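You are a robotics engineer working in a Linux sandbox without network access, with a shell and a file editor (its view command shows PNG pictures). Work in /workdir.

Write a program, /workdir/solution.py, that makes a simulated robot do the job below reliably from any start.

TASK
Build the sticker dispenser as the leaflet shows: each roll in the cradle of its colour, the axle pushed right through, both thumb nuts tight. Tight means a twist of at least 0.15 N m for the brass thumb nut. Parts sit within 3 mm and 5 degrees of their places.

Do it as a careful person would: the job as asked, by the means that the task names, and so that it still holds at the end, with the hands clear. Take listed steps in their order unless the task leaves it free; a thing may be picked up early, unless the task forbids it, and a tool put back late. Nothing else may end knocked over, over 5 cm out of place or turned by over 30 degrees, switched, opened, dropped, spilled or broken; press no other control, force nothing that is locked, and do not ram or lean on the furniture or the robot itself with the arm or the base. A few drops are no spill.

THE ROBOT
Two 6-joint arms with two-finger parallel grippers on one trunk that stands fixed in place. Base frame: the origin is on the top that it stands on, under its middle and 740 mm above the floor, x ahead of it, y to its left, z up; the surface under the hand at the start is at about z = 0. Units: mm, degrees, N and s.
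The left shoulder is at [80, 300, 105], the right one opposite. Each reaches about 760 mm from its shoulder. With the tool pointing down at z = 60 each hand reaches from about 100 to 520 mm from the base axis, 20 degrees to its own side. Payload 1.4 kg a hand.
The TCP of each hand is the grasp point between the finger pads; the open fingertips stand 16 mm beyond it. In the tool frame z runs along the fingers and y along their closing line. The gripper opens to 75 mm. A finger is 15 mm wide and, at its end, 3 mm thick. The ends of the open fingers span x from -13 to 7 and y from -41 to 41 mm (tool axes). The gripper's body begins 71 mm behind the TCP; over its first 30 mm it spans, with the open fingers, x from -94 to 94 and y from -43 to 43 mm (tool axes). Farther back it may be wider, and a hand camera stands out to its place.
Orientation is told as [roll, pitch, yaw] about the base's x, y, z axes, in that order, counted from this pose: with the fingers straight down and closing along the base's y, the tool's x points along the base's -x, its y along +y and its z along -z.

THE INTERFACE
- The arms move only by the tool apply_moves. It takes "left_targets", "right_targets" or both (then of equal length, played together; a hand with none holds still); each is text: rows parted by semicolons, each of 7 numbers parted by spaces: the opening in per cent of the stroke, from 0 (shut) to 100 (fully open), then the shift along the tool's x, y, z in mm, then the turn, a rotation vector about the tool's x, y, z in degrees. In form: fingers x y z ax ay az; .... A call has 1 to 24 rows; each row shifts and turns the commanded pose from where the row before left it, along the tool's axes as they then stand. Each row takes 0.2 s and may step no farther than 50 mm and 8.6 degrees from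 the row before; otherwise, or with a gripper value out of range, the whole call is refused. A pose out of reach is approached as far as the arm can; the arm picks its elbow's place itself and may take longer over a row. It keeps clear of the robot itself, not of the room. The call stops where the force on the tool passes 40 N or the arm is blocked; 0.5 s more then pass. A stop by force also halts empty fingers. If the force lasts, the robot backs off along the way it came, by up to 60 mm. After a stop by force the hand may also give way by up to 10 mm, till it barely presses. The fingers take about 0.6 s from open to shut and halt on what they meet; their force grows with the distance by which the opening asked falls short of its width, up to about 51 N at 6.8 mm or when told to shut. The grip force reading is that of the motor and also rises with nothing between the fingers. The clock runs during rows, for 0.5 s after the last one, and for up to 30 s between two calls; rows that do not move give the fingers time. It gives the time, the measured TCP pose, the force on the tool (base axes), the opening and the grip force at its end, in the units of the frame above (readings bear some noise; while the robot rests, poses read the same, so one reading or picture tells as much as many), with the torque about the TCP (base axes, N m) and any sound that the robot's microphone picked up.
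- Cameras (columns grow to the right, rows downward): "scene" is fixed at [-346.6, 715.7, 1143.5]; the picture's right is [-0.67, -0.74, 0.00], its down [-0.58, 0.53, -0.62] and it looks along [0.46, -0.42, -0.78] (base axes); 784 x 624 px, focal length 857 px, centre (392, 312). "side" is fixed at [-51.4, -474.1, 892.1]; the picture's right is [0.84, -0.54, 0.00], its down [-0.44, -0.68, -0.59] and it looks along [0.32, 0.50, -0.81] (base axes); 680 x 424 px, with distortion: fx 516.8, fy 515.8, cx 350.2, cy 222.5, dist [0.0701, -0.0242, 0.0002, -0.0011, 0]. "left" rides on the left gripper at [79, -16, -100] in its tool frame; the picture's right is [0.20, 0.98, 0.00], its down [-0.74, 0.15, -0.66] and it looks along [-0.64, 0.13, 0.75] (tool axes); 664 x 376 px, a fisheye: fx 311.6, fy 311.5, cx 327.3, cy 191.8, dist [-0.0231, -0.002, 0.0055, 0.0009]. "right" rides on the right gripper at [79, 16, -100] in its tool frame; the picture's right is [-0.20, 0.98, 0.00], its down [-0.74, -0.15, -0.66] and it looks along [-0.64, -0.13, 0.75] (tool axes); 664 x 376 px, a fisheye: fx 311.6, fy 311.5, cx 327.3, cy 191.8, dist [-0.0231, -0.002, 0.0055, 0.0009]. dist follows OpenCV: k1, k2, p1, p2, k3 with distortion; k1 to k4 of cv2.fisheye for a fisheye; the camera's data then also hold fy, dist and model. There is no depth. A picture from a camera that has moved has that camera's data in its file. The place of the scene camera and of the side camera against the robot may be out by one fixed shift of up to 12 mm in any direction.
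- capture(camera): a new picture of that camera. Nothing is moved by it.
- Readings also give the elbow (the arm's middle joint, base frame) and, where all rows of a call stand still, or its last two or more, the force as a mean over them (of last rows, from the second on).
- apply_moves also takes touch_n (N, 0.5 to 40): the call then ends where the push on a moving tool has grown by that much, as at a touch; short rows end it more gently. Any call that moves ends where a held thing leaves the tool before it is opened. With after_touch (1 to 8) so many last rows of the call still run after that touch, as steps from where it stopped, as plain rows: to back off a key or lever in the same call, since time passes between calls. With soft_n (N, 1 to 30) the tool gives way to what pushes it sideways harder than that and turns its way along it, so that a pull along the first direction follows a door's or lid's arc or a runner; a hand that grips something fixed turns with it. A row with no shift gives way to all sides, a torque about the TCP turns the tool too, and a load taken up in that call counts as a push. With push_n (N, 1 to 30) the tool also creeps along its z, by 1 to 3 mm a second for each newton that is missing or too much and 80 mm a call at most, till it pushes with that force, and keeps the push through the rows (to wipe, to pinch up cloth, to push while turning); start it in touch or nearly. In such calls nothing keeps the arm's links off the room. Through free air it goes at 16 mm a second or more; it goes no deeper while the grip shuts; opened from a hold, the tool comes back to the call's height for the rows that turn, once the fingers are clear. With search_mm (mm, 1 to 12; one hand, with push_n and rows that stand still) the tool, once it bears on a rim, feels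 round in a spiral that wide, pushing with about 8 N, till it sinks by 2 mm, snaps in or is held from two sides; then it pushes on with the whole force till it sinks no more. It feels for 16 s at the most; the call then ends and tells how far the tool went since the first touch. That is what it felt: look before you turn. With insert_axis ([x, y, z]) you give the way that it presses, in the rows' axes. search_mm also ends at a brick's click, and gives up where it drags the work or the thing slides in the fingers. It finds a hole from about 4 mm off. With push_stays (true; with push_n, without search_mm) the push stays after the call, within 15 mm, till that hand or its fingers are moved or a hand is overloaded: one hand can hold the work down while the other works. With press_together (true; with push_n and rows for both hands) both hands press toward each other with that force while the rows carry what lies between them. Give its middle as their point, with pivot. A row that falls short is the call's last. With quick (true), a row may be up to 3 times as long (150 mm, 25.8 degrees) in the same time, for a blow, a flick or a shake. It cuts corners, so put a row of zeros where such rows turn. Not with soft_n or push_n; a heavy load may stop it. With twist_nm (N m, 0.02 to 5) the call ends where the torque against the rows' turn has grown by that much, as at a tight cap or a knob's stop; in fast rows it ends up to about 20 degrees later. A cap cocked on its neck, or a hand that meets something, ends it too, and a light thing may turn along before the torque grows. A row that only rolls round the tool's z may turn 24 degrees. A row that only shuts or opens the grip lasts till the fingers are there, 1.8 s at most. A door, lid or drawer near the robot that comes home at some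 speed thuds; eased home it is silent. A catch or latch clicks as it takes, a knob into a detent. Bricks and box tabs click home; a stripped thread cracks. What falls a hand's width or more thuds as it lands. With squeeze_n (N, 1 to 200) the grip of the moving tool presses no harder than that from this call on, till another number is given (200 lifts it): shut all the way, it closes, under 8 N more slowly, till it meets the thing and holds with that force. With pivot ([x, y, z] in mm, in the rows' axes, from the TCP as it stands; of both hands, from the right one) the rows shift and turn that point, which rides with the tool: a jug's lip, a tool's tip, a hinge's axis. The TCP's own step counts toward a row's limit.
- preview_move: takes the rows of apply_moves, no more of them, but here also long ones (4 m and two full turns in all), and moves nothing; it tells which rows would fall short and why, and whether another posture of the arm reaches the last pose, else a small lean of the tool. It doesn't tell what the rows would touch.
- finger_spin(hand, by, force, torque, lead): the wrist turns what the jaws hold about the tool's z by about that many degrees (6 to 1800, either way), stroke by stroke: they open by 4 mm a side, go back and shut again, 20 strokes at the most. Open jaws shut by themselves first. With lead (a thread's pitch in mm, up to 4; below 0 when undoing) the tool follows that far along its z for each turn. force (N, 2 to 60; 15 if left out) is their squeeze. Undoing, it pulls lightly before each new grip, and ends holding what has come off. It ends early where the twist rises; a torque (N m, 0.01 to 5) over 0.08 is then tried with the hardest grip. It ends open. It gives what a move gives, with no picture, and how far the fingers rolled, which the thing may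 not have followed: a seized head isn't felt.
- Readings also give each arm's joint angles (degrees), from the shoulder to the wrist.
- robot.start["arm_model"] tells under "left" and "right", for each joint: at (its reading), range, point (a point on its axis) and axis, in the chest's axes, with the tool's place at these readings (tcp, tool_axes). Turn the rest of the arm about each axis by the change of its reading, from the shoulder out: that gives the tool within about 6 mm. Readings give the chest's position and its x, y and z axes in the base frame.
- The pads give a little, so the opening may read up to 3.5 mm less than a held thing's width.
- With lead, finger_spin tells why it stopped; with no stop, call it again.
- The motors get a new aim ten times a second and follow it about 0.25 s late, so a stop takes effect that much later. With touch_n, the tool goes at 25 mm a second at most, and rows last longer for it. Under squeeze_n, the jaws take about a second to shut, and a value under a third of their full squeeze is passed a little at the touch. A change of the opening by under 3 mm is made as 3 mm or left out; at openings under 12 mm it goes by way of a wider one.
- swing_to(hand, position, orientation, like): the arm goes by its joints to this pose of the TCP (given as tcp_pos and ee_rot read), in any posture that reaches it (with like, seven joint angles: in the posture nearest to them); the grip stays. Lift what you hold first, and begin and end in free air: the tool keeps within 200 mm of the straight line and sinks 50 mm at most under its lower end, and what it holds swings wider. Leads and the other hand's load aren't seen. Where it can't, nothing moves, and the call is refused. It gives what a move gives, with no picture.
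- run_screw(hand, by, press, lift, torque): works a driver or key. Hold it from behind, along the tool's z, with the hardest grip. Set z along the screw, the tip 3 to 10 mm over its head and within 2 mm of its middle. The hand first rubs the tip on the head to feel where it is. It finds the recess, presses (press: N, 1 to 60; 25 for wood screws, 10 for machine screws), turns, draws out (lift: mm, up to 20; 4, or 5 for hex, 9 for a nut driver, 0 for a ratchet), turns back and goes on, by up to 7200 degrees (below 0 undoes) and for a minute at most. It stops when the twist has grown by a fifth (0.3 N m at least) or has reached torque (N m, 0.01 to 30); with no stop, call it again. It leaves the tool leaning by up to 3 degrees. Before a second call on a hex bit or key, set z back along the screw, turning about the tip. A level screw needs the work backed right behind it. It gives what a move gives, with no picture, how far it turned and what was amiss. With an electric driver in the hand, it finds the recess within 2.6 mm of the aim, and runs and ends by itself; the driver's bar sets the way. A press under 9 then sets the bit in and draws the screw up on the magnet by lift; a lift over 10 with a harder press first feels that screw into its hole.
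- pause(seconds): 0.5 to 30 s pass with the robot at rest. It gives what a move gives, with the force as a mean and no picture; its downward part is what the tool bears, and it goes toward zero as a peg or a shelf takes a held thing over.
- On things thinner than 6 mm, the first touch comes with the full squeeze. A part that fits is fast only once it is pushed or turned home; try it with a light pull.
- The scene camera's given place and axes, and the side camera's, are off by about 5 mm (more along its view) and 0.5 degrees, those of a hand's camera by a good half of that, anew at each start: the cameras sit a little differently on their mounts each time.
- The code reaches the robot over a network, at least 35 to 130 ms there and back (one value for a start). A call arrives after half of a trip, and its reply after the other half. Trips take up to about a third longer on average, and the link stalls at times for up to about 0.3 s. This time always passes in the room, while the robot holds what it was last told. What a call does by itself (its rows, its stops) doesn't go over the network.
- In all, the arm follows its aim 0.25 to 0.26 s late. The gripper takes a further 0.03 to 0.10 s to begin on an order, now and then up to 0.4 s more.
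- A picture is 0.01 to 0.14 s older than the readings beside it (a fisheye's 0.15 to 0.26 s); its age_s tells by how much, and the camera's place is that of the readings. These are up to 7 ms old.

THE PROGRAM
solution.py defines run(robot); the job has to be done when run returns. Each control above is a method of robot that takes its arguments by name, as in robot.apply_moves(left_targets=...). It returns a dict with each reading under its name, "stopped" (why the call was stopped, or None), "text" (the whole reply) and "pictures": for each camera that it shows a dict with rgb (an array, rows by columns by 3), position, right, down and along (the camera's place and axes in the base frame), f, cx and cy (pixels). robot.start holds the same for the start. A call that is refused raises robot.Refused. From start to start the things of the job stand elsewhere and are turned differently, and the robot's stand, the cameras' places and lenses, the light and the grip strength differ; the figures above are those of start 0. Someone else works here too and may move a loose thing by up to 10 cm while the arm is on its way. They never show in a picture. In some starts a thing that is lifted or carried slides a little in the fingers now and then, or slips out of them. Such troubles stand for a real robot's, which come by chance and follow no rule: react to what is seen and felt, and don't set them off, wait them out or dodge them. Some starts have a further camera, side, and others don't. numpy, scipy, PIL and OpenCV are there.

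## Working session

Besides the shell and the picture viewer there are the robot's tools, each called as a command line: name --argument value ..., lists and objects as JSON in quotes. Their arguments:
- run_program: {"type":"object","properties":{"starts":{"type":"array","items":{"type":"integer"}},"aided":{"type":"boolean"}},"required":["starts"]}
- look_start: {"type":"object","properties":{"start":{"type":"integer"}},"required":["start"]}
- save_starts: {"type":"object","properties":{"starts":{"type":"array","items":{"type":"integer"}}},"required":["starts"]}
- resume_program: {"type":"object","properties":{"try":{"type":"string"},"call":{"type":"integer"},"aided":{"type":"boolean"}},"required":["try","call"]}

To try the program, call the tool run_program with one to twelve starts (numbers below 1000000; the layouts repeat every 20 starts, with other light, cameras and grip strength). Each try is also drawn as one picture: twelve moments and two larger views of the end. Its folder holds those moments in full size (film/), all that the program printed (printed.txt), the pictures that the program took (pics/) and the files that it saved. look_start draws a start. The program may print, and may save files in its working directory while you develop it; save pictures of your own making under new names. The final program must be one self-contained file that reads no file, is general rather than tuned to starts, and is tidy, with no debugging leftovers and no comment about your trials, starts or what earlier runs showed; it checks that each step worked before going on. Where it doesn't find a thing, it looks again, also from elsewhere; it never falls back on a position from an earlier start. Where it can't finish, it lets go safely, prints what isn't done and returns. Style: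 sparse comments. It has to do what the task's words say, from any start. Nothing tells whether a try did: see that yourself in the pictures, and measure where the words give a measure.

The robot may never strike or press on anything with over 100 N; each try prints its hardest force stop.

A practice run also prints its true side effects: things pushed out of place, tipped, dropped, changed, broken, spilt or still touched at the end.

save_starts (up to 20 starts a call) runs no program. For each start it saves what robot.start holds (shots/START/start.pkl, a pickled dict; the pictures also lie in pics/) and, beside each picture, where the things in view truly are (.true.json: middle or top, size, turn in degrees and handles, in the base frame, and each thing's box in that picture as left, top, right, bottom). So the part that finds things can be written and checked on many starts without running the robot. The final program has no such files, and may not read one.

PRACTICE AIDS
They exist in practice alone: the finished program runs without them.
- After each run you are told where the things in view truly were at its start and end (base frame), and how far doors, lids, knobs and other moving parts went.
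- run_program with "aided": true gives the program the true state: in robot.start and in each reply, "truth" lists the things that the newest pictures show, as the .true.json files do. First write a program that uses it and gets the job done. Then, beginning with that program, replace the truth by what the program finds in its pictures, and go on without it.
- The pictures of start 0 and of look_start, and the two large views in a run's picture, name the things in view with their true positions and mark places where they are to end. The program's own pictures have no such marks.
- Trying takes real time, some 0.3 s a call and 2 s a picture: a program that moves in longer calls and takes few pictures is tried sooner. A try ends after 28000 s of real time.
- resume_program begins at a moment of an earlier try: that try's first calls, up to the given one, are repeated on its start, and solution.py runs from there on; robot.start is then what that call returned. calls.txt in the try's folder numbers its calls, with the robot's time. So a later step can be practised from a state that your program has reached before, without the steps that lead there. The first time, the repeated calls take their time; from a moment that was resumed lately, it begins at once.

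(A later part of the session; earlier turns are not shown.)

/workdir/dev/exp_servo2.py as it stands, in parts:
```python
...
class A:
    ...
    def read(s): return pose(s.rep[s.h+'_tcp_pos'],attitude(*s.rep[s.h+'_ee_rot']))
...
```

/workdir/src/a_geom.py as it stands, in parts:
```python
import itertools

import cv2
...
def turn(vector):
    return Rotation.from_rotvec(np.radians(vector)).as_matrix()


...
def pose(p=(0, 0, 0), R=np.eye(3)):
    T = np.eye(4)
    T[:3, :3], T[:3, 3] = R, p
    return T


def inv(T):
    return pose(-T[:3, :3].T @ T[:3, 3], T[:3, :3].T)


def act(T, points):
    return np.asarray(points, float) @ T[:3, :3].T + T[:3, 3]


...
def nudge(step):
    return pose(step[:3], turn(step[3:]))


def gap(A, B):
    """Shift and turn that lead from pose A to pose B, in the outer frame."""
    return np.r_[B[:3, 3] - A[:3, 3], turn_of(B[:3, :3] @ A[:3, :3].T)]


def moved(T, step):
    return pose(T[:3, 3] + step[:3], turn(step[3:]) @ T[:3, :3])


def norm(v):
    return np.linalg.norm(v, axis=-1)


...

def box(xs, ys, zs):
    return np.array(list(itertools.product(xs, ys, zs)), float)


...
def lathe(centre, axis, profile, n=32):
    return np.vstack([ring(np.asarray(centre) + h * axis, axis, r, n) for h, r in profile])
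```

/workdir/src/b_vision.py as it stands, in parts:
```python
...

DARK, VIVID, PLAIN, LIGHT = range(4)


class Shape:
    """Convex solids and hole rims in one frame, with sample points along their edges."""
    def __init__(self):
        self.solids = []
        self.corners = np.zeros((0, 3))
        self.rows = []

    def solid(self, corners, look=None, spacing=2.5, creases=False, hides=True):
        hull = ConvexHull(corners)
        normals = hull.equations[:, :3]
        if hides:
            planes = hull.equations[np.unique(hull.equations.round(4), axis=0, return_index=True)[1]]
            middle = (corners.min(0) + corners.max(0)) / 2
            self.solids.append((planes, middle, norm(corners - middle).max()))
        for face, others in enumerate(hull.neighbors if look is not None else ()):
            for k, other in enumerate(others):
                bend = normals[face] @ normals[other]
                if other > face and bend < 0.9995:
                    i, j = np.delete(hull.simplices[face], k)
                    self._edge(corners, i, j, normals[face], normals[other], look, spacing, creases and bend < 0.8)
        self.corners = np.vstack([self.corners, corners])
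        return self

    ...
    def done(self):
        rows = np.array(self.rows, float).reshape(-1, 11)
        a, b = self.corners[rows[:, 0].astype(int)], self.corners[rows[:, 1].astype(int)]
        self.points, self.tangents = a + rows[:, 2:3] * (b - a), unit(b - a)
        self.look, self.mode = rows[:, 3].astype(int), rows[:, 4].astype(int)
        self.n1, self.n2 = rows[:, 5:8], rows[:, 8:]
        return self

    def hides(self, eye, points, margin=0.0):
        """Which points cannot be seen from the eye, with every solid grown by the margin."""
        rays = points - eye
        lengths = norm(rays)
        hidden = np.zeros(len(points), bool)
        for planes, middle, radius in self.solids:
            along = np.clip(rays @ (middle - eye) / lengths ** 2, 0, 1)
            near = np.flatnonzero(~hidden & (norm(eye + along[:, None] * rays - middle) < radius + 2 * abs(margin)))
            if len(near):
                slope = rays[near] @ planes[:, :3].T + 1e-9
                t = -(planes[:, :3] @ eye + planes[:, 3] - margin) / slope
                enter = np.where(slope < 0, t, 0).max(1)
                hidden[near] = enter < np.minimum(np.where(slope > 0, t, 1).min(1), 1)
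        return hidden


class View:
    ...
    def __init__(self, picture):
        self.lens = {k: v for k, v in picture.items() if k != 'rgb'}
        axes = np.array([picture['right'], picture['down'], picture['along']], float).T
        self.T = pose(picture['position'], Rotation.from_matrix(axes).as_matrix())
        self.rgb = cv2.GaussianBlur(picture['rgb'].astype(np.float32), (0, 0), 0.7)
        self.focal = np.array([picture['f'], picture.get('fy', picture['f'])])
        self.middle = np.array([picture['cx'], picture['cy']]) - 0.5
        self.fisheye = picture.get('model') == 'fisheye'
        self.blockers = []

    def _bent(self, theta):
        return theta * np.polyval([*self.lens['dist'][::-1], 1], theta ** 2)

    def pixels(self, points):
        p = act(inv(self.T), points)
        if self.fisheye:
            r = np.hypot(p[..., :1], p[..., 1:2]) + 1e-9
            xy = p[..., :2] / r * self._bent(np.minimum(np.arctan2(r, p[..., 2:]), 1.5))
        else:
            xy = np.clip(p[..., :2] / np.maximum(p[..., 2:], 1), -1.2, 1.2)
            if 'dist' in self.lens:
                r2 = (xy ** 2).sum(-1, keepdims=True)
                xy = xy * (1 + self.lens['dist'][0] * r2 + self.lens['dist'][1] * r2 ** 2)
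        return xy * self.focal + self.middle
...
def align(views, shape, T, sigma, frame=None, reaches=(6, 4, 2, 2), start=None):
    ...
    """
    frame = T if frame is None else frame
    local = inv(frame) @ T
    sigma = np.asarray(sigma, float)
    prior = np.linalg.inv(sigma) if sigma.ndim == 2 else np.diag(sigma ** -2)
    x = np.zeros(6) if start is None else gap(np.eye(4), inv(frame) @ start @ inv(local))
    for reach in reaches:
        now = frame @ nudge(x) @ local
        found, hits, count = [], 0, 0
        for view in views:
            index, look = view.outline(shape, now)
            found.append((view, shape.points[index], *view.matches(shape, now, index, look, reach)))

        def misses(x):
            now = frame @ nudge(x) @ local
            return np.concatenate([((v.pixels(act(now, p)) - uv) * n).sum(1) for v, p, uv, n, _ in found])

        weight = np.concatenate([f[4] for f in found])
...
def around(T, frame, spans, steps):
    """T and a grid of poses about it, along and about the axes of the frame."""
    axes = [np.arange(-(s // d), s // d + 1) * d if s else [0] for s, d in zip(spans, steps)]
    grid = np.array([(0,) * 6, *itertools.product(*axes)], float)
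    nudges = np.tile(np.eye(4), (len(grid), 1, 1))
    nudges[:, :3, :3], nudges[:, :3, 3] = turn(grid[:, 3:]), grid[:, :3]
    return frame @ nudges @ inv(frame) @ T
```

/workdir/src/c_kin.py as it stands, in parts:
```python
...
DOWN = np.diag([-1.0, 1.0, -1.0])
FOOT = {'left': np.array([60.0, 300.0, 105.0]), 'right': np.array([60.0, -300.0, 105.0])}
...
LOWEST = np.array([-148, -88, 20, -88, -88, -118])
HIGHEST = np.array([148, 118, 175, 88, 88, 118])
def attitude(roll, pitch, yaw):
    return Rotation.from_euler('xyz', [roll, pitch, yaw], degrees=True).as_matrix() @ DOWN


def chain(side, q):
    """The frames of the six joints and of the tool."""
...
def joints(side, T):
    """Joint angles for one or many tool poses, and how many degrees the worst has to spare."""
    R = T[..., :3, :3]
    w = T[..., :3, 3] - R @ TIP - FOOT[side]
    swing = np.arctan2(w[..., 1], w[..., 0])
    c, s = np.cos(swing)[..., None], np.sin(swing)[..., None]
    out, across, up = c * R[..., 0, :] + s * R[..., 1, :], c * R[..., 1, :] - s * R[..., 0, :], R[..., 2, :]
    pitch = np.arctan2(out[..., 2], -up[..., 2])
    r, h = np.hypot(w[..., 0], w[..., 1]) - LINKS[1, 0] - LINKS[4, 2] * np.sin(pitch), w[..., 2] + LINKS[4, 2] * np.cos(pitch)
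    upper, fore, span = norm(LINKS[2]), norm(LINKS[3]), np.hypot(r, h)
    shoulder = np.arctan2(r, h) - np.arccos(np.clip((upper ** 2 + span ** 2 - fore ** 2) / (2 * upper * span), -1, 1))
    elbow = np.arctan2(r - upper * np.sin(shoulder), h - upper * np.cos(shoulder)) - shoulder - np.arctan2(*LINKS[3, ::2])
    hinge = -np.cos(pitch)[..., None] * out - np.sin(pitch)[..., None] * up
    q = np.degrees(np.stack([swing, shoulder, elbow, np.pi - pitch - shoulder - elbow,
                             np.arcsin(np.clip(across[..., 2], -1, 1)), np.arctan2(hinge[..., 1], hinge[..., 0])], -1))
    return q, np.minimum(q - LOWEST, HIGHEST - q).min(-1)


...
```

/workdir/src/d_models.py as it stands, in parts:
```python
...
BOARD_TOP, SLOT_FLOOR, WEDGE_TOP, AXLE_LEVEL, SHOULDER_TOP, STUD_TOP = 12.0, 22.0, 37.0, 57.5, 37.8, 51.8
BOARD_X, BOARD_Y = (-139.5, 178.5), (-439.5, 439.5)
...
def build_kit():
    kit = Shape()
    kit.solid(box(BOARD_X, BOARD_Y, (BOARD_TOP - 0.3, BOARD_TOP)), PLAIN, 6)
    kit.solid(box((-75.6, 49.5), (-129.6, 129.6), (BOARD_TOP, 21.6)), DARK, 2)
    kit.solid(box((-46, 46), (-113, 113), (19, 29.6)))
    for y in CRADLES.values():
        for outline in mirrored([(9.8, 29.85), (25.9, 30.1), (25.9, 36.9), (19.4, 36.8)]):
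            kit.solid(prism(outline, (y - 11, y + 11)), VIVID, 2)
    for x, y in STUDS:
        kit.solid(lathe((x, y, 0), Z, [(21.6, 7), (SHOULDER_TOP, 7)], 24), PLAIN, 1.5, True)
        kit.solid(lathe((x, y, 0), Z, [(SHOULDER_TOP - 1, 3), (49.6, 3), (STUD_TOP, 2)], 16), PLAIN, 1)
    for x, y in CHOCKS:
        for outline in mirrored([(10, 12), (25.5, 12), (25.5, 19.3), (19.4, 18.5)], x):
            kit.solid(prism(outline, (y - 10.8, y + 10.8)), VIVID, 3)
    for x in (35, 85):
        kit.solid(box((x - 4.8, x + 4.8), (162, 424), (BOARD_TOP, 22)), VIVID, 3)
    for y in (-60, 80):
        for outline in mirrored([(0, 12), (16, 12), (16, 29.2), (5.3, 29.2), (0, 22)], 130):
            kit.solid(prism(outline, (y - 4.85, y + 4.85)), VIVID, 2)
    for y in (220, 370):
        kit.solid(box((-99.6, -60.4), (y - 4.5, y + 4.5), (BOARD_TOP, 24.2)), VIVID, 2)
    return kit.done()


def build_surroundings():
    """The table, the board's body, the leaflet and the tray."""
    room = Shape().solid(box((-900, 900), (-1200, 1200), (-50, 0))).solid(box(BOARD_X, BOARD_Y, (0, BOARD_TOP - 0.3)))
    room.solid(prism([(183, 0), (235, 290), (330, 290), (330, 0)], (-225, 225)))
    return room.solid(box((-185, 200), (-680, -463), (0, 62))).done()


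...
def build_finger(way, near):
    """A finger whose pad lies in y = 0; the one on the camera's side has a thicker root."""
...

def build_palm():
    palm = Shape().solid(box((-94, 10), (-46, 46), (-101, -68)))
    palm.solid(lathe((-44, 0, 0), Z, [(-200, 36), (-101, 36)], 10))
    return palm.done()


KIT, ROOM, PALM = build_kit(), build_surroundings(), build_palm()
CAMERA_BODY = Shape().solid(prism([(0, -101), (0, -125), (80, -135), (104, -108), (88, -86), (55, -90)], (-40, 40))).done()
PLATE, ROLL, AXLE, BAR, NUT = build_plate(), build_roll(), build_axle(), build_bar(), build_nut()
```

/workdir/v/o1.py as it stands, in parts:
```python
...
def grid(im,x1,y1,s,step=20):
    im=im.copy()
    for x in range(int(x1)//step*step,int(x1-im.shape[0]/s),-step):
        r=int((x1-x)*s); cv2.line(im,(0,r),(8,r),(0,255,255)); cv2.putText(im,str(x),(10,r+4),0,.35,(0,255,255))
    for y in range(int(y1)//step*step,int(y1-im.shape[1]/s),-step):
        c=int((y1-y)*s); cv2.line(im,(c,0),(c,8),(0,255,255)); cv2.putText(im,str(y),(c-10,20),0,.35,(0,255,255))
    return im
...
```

```bash
cd /workdir; python - <<'EOF'
s=open('src/a_geom.py').read()
s=s.replace("import itertools\n","import copy\nimport itertools\n")
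s=s.replace('''def box(xs''','''def poses_of(points, rotations):
    points, rotations = np.asarray(points, float), np.asarray(rotations, float)
    T = np.tile(np.eye(4), np.broadcast_shapes(points.shape[:-1], rotations.shape[:-2]) + (1, 1))
    T[..., :3, :3], T[..., :3, 3] = rotations, points
    return T


def box(xs''')
open('src/a_geom.py','w').write(s)
s=open('src/b_vision.py').read()
s=s.replace('''        self.solids = []
''','''        self.solids = []
        self.faces = []
''')
s=s.replace('''            self.solids.append((planes, middle, norm(corners - middle).max()))
''','''            self.solids.append((planes, middle, norm(corners - middle).max()))
            self.faces.append(corners[hull.simplices])
''')
s=s.replace('''    def hides(self''','''    def skin(self, *spacings):
        """Points spread over the solids' surfaces."""
        found = []
        for faces, spacing in zip(self.faces, itertools.cycle(spacings)):
            points = [faces.reshape(-1, 3)]
            for a, b, c in faces:
                n = int(max(norm(a - b), norm(b - c), norm(c - a)) / spacing * 1.5) + 1
                u, v = np.nonzero(np.add.outer(np.arange(n + 1), np.arange(n + 1)) <= n)
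                points.append(a + np.outer(u / n, b - a) + np.outer(v / n, c - a))
            points = np.vstack(points)
            found.append(points[np.unique(np.floor(points / spacing), axis=0, return_index=True)[1]])
        return np.vstack(found)

    def hides(self''')
s=s.replace('''        for planes, middle, radius in self.solids:
            along''','''        for planes, middle, radius in self.solids if len(points) else ():
            along''')
s=s.replace('''    nudges = np.tile(np.eye(4), (len(grid), 1, 1))
    nudges[:, :3, :3], nudges[:, :3, 3] = turn(grid[:, 3:]), grid[:, :3]
    return frame @ nudges @ inv(frame) @ T''','''    return frame @ poses_of(grid[:, :3], turn(grid[:, 3:])) @ inv(frame) @ T''')
s=s.replace("        found, hits, count = [], 0, 0\n","        found = []\n")
s=s.replace('''        self.blockers = []

''','''        self.blockers = []
        self.balance = np.ones(3)
        self.tints = {}

    def tint(self, colour):
        """How much each pixel looks like the colour, from 0 to 1."""
        if colour not in self.tints:
            hue, sat, value = cv2.split(cv2.cvtColor((self.rgb * self.balance).astype(np.float32), cv2.COLOR_RGB2HSV))
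            middle, spread, least = TINTS[colour]
            off = abs((hue - middle + 180) % 360 - 180)
            self.tints[colour] = (np.clip(2 - off / spread, 0, 1) * np.clip((sat - least) / 0.12, 0, 1)
                                  * np.clip((value - 15) / 15, 0, 1)).astype(np.float32)
        return self.tints[colour]

''')
s=s.replace('''DARK, VIVID, PLAIN, LIGHT = range(4)
''','''DARK, VIVID, PLAIN, LIGHT = range(4)
TINTS = {'purple': (277, 16, 0.28), 'yellow': (47, 6, 0.55), 'green': (126, 18, 0.3), 'blue': (219, 10, 0.45),
         'red': (2, 7, 0.55), 'orange': (25, 5.5, 0.62), 'brass': (41, 6, 0.66)}
''')
open('src/b_vision.py','w').write(s)
s=open('src/d_models.py').read()
s=s.replace("(BOARD_TOP - 0.3, BOARD_TOP)), PLAIN, 6)","(BOARD_TOP - 0.3, BOARD_TOP)), PLAIN, 6, hides=False)")
s=s.replace('''box((-900, 900), (-1200, 1200), (-50, 0))).solid(box(BOARD_X, BOARD_Y, (0, BOARD_TOP - 0.3)))''','''box((-900, 900), (-1200, 1200), (-50, -3))).solid(box(BOARD_X, BOARD_Y, (-3, BOARD_TOP - 3)))''')
s=s.replace('''"""The table, the board's body, the leaflet and the tray."""''','''"""The table and the board, both a little low so that fingers may skim them, the leaflet and the tray."""''')
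s=s.replace('''def build_palm():
    palm = Shape().solid(box((-94, 10), (-46, 46), (-101, -68)))
    palm.solid(lathe((-44, 0, 0), Z, [(-200, 36), (-101, 36)], 10))
    return palm.done()


KIT, ROOM, PALM = build_kit(), build_surroundings(), build_palm()
''','''KIT, ROOM = build_kit(), build_surroundings()
PALM = Shape().solid(box((-94, 10), (-46, 46), (-101, -68))).solid(lathe((-44, 0, 0), Z, [(-190, 36), (-101, 36)], 10)).done()
''')
open('src/d_models.py','w').write(s)
EOF
cat > src/e_belief.py <<'EOF'


# ---------------------------------------------------------------- where the hands truly are

class Belief:
    """A Kalman filter that turns joint readings into true tool poses in the kit's frame.

    Its state is the kit's shift and turn and, for each arm, joint offsets, sag under load,
    the seat of the foot, the seat of the tool and the play left in each joint.
    """
    OFFSET, SAG, SEAT, TOOL, PLAY = slice(0, 6), slice(6, 10), slice(10, 16), slice(16, 22), slice(22, 28)
    SPREAD = np.array([1.5, 1.5, 2, 2.5, 2.5, 2.5, 0.1, 0.2, 0.4, 0.4, 5, 5, 3, 0.6, 0.6, 0.3,
                       1.2, 1.2, 1.5, 0.25, 0.25, 0.1, 0.17, 0.07, 0.07, 0.1, 0.14, 0.1])
    PICTURE_NOISE = np.diag(np.array([0.2, 0.2, 0.3, 0.06, 0.06, 0.06]) ** 2)

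    def __init__(self):
        self.kit = pose((305, 55, 0))
        self.index = {'left': 3 + np.arange(28), 'right': 31 + np.arange(28)}
        self.x = np.zeros(59)
        self.P = np.diag(np.r_[25, 25, 3, self.SPREAD, self.SPREAD] ** 2)

    @staticmethod
    def loads(q):
        """Rough gravity torques on the four middle joints (N m)."""
        a = np.radians(q)
        upper, fore, hand = a[..., 1], a[..., 1] + a[..., 2] - 0.24, a[..., 1:4].sum(-1)
        x, y = 0.5 * np.cos(a[..., 5]), -0.5 * np.sin(a[..., 5])
        y, z = y * np.cos(a[..., 4]) + 0.55 * np.sin(a[..., 4]), 1 + 0.55 * np.cos(a[..., 4]) - y * np.sin(a[..., 4])
        wrist = x * np.cos(hand) + z * np.sin(hand)
        elbow = wrist + 4.7 * (np.sin(fore) - 1)
        return np.stack([elbow + 7.8 * np.sin(upper), elbow, wrist, y * np.cos(hand)], -1)

    def base(self, x=None):
        """The robot's base frame, seen from the kit."""
        x = self.x if x is None else x
        return inv(self.kit @ pose((x[0], x[1], 0), turn(Z * x[2])))

    def _errors(self, side, q, x):
        own = x[self.index[side]]
        bend = np.zeros(np.shape(q)) + own[self.OFFSET] + own[self.PLAY]
        bend[..., 1:5] += own[self.SAG] * self.loads(q)
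        return self.base(x) @ pose(FOOT[side]) @ nudge(own[self.SEAT]) @ pose(-FOOT[side]), bend, nudge(own[self.TOOL])

    def frames(self, side, q, x=None):
        stand, bend, tool = self._errors(side, q, self.x if x is None else x)
        frames = stand @ chain(side, q + bend)
        frames[-1] = frames[-1] @ tool
        return frames

    def readings(self, side, T):
        """The joint readings at which the tool truly stands at T, and the degrees to spare."""
        stand, _, tool = self._errors(side, np.zeros(6), self.x)
        true = joints(side, inv(stand) @ T @ inv(tool))
        q = true - self._errors(side, true, self.x)[1]
        return q, spare(q)

    def drift(self, side, travel):
        play = self.index[side][self.PLAY]
        kept = np.exp(-travel / np.array([0.5, 4, 4, 4, 3, 3]))
        self.x[play] *= kept
        self.P[play] *= kept[:, None]
        self.P[:, play] *= kept
        self.P[play, play] += self.SPREAD[self.PLAY] ** 2 * (1 - kept ** 2)

    def doubt(self, side, q):
        """How the tool's pose, in its own axes, hangs on the state, and its covariance."""
        back = inv(self.frames(side, q)[-1])
        C = np.zeros((6, len(self.x)))
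        for k in (0, 1, 2, *self.index[side]):
            x = self.x.copy()
            x[k] += 0.01
            C[:, k] = gap(np.eye(4), back @ self.frames(side, q, x)[-1]) / 0.01
        return C, C @ self.P @ C.T + self.PICTURE_NOISE

    def learn(self, side, q, T, spread):
        C, before = self.doubt(side, q)
        gain = self.P @ C.T @ np.linalg.inv(before)
        for _ in range(2):
            start = self.x if _ == 0 else start
            error = gap(np.eye(4), inv(self.frames(side, q)[-1]) @ T)
            self.x = start + gain @ (error + C @ (self.x - start))
        self.P = self.P - gain @ (before - spread) @ gain.T
EOF
python - <<'EOF'
s=open('/workdir/src/c_kin.py').read()
s=s.replace('''"""Joint angles for one or many tool poses, and how many degrees the worst has to spare."""''','''"""Joint angles for one or many tool poses."""''')
s=s.replace("    q = np.degrees(np.stack([swing, shoulder, elbow, np.pi - pitch - shoulder - elbow,\n                             np.arcsin","    return np.degrees(np.stack([swing, shoulder, elbow, np.pi - pitch - shoulder - elbow,\n                                np.arcsin")
s=s[:s.index("    return q, np.minimum")]+'''

def spare(q):
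    return np.minimum(q - LOWEST, HIGHEST - q).min(-1)
'''
open('/workdir/src/c_kin.py','w').write(s)
s=open('/workdir/src/e_belief.py').read()
s=s.replace('''        for _ in range(2):
            start = self.x if _ == 0 else start
''','''        start = self.x
        for _ in range(2):
''')
open('/workdir/src/e_belief.py','w').write(s)
EOF
cat > src/f_arm.py <<'EOF'


# ---------------------------------------------------------------- one arm

class Trouble(Exception):
    """A step did not work; the caller may look again and retry."""


class Dropped(Trouble):
    pass


class Arm:
    STROKE = 75.5
    SHAKE = np.array([1, 1, -1, 1, -1, 1])

    def __init__(self, robot, side, belief):
        self.robot, self.side, self.belief = robot, side, belief
        s = 1 if side == 'left' else -1
        axes = np.array([(0.2029 * s, 0.9792, 0), (-0.7385, 0.153 * s, -0.6566), (-0.643, 0.1333 * s, 0.7542)]).T
        self.mount = pose((78.6, -16.3 * s, -100), Rotation.from_matrix(axes).as_matrix())
        self.fingers = [(build_finger(way, way != s), way) for way in (1, -1)]
        self.finger_skins = [(finger.skin(3.5, 10, 16), way) for finger, way in self.fingers]
        self.palm_skin = np.vstack([PALM.skin(16), CAMERA_BODY.skin(14)])
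        self.lag = np.array([0.22, 0.6, 0.55, 0.38, 0.3, 0.38])
        self.droop = np.zeros(6)
        self.heading = np.zeros(6)
        self.q = None
        self.note(robot.start)
        self.lens = {**robot.start['pictures'][side], 'rgb': np.zeros_like(robot.start['pictures'][side]['rgb'])}
        self.command, self.adrift, self.opening = self.reading, True, self.width
        self.part = self.hold = None
        self.balance = np.ones(3)

    def note(self, reply):
        self.reply = reply
        self.reading = pose(reply[self.side + '_tcp_pos'], attitude(*reply[self.side + '_ee_rot']))
        self.width = reply[self.side + '_width']
        q = joints(self.side, self.reading)
        if self.q is not None:
            self.belief.drift(self.side, abs(q - self.q))
        self.q = q

    @property
    def T(self):
        return self.belief.frames(self.side, self.q)[-1]

    def aim(self, T):
        return self.belief.readings(self.side, T)[0]

    def solids(self, T, width):
        return [(finger, T @ pose((0, way * width / 2, 0))) for finger, way in self.fingers] + [(PALM, T)]

    def skin(self, width):
        """Points on the hand, and the extra berth that each needs."""
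        points = np.vstack([skin + (0, way * width / 2, 0) for skin, way in self.finger_skins] + [self.palm_skin])
        return points, np.clip(-(points[:, 2] + 25) / 12, 0, 5)

    def _send(self, poses, **options):
        for first in range(0, len(poses), 24):
            rows = []
            for T in poses[first:first + 24]:
                step = gap(np.eye(4), inv(self.command) @ T).round(4)
                self.command = self.command @ nudge(step)
                rows.append(' '.join(f'{v:.4f}' for v in (min(100, 100 * self.opening / self.STROKE), *step)))
            try:
                self.note(self.robot.apply_moves(**{self.side + '_targets': ';'.join(rows)}, **options))
                halt = self.reply['stopped'] or ('out of reach' if 'out of reach' in self.reply['text'] else None)
            except self.robot.Refused as refusal:
                halt = str(refusal)
            if halt:
                self.command, self.adrift, self.heading = self.reading, True, np.zeros(6)
            if self.part and not self.holding():
                raise Dropped(f'the {self.part.name} slipped out')
            if halt:
                raise Trouble(f'the {self.side} arm halted: {halt}')

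    def holding(self):
        return self.width > self.part.grip_width - max(1.2, min(6, self.part.grip_width / 3))

    def _drive(self, qs, **options):
        poses, last = [], self.command
        for q in qs:
            T = chain(self.side, q - self.droop)[-1]
            step = gap(last, T)
            n = int(max(norm(step[:3]) / 49, norm(step[3:]) / 8.5)) + 1
            poses += [moved(last, step * (k + 1) / n) for k in range(n)]
            last = T
        self._send(poses, **options)

    def follow(self, qs, rest=0):
        """Goes through the joint readings, leading each joint by what its friction holds back."""
        led, last = [], self.q
        for q in qs:
            self.heading = np.clip(self.heading + (q - last) / 0.35, -1, 1)
            led.append(q + self.lag * self.heading)
            last = q
        far = abs(qs[-1] - qs[max(0, len(qs) - 4)]) > 2
        self._drive(led + led[-1:] * rest)
        short = np.clip((qs[-1] - self.q) * self.heading, -0.5, 0.5)
        self.lag = np.clip(self.lag + 0.15 * short * far, 0.1, 1.1)

    def line(self, T, pace=6.0, rest=0):
        """A straight move at so many millimetres a row."""
        start = self.T
        step = gap(start, T)
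        shares = eased(max(norm(step[:3]) / pace, norm(step[3:]) / 4))
        self.follow([self.aim(moved(start, step * share)) for share in shares], rest)

    def shake(self, T, size=1.0, rows=12):
        """Swings the command about T less and less, which leaves each joint in the middle of its friction."""
        q = self.aim(T)
        sizes = np.r_[np.linspace(2.3 * size, 0.4, rows - 1) * (-1.0) ** np.arange(rows - 1), 0]
        self._drive([q + s * self.SHAKE * (self.lag + 0.05) for s in sizes])
        self.belief.drift(self.side, np.array([0.5, 0, 0, 0, 0, 0]))
        self.heading = np.zeros(6)
        return q - self.q

    def settle(self, T, within=0.8, at=(0, 0, 0), tries=3):
        """Brings the tool's point `at` to where it is at T, in free air."""
        def miss():
            return max(norm(act(T, at) - act(self.T, at)), norm(gap(self.T, T)[3:]) * 1.5)

        if miss() > 3:
            self.line(T)
        for _ in range(tries):
            if miss() > within:
                self.droop = np.clip(self.droop - 0.7 * self.shake(T), -1.5, 1.5)

    def sync(self):
        """After a halt the commanded pose is unknown; a swing to where the tool stands sets it."""
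        if self.adrift:
            rot = Rotation.from_matrix(self.reading[:3, :3] @ DOWN).as_euler('xyz', degrees=True)
            command = self.reading
            try:
                self.note(self.robot.swing_to(hand=self.side, position=command[:3, 3].tolist(), orientation=rot.tolist(),
                                              like=self.reply[self.side + '_joint angles']))
            except self.robot.Refused:
                return
            self.command, self.adrift = command, False

    def set_opening(self, width, **options):
        self.opening = min(width, self.STROKE)
        self._send([self.command] * 2, **options)


def eased(rows):
    """Shares of the way after each row, for a move that speeds up and slows down."""
    n = int(np.ceil(rows + 1.2))
    speeds = np.minimum(np.minimum(np.arange(n) + 0.8, n - np.arange(n) - 0.4), 2)
    return np.cumsum(speeds) / speeds.sum()
EOF
```

```text
(no output)
```

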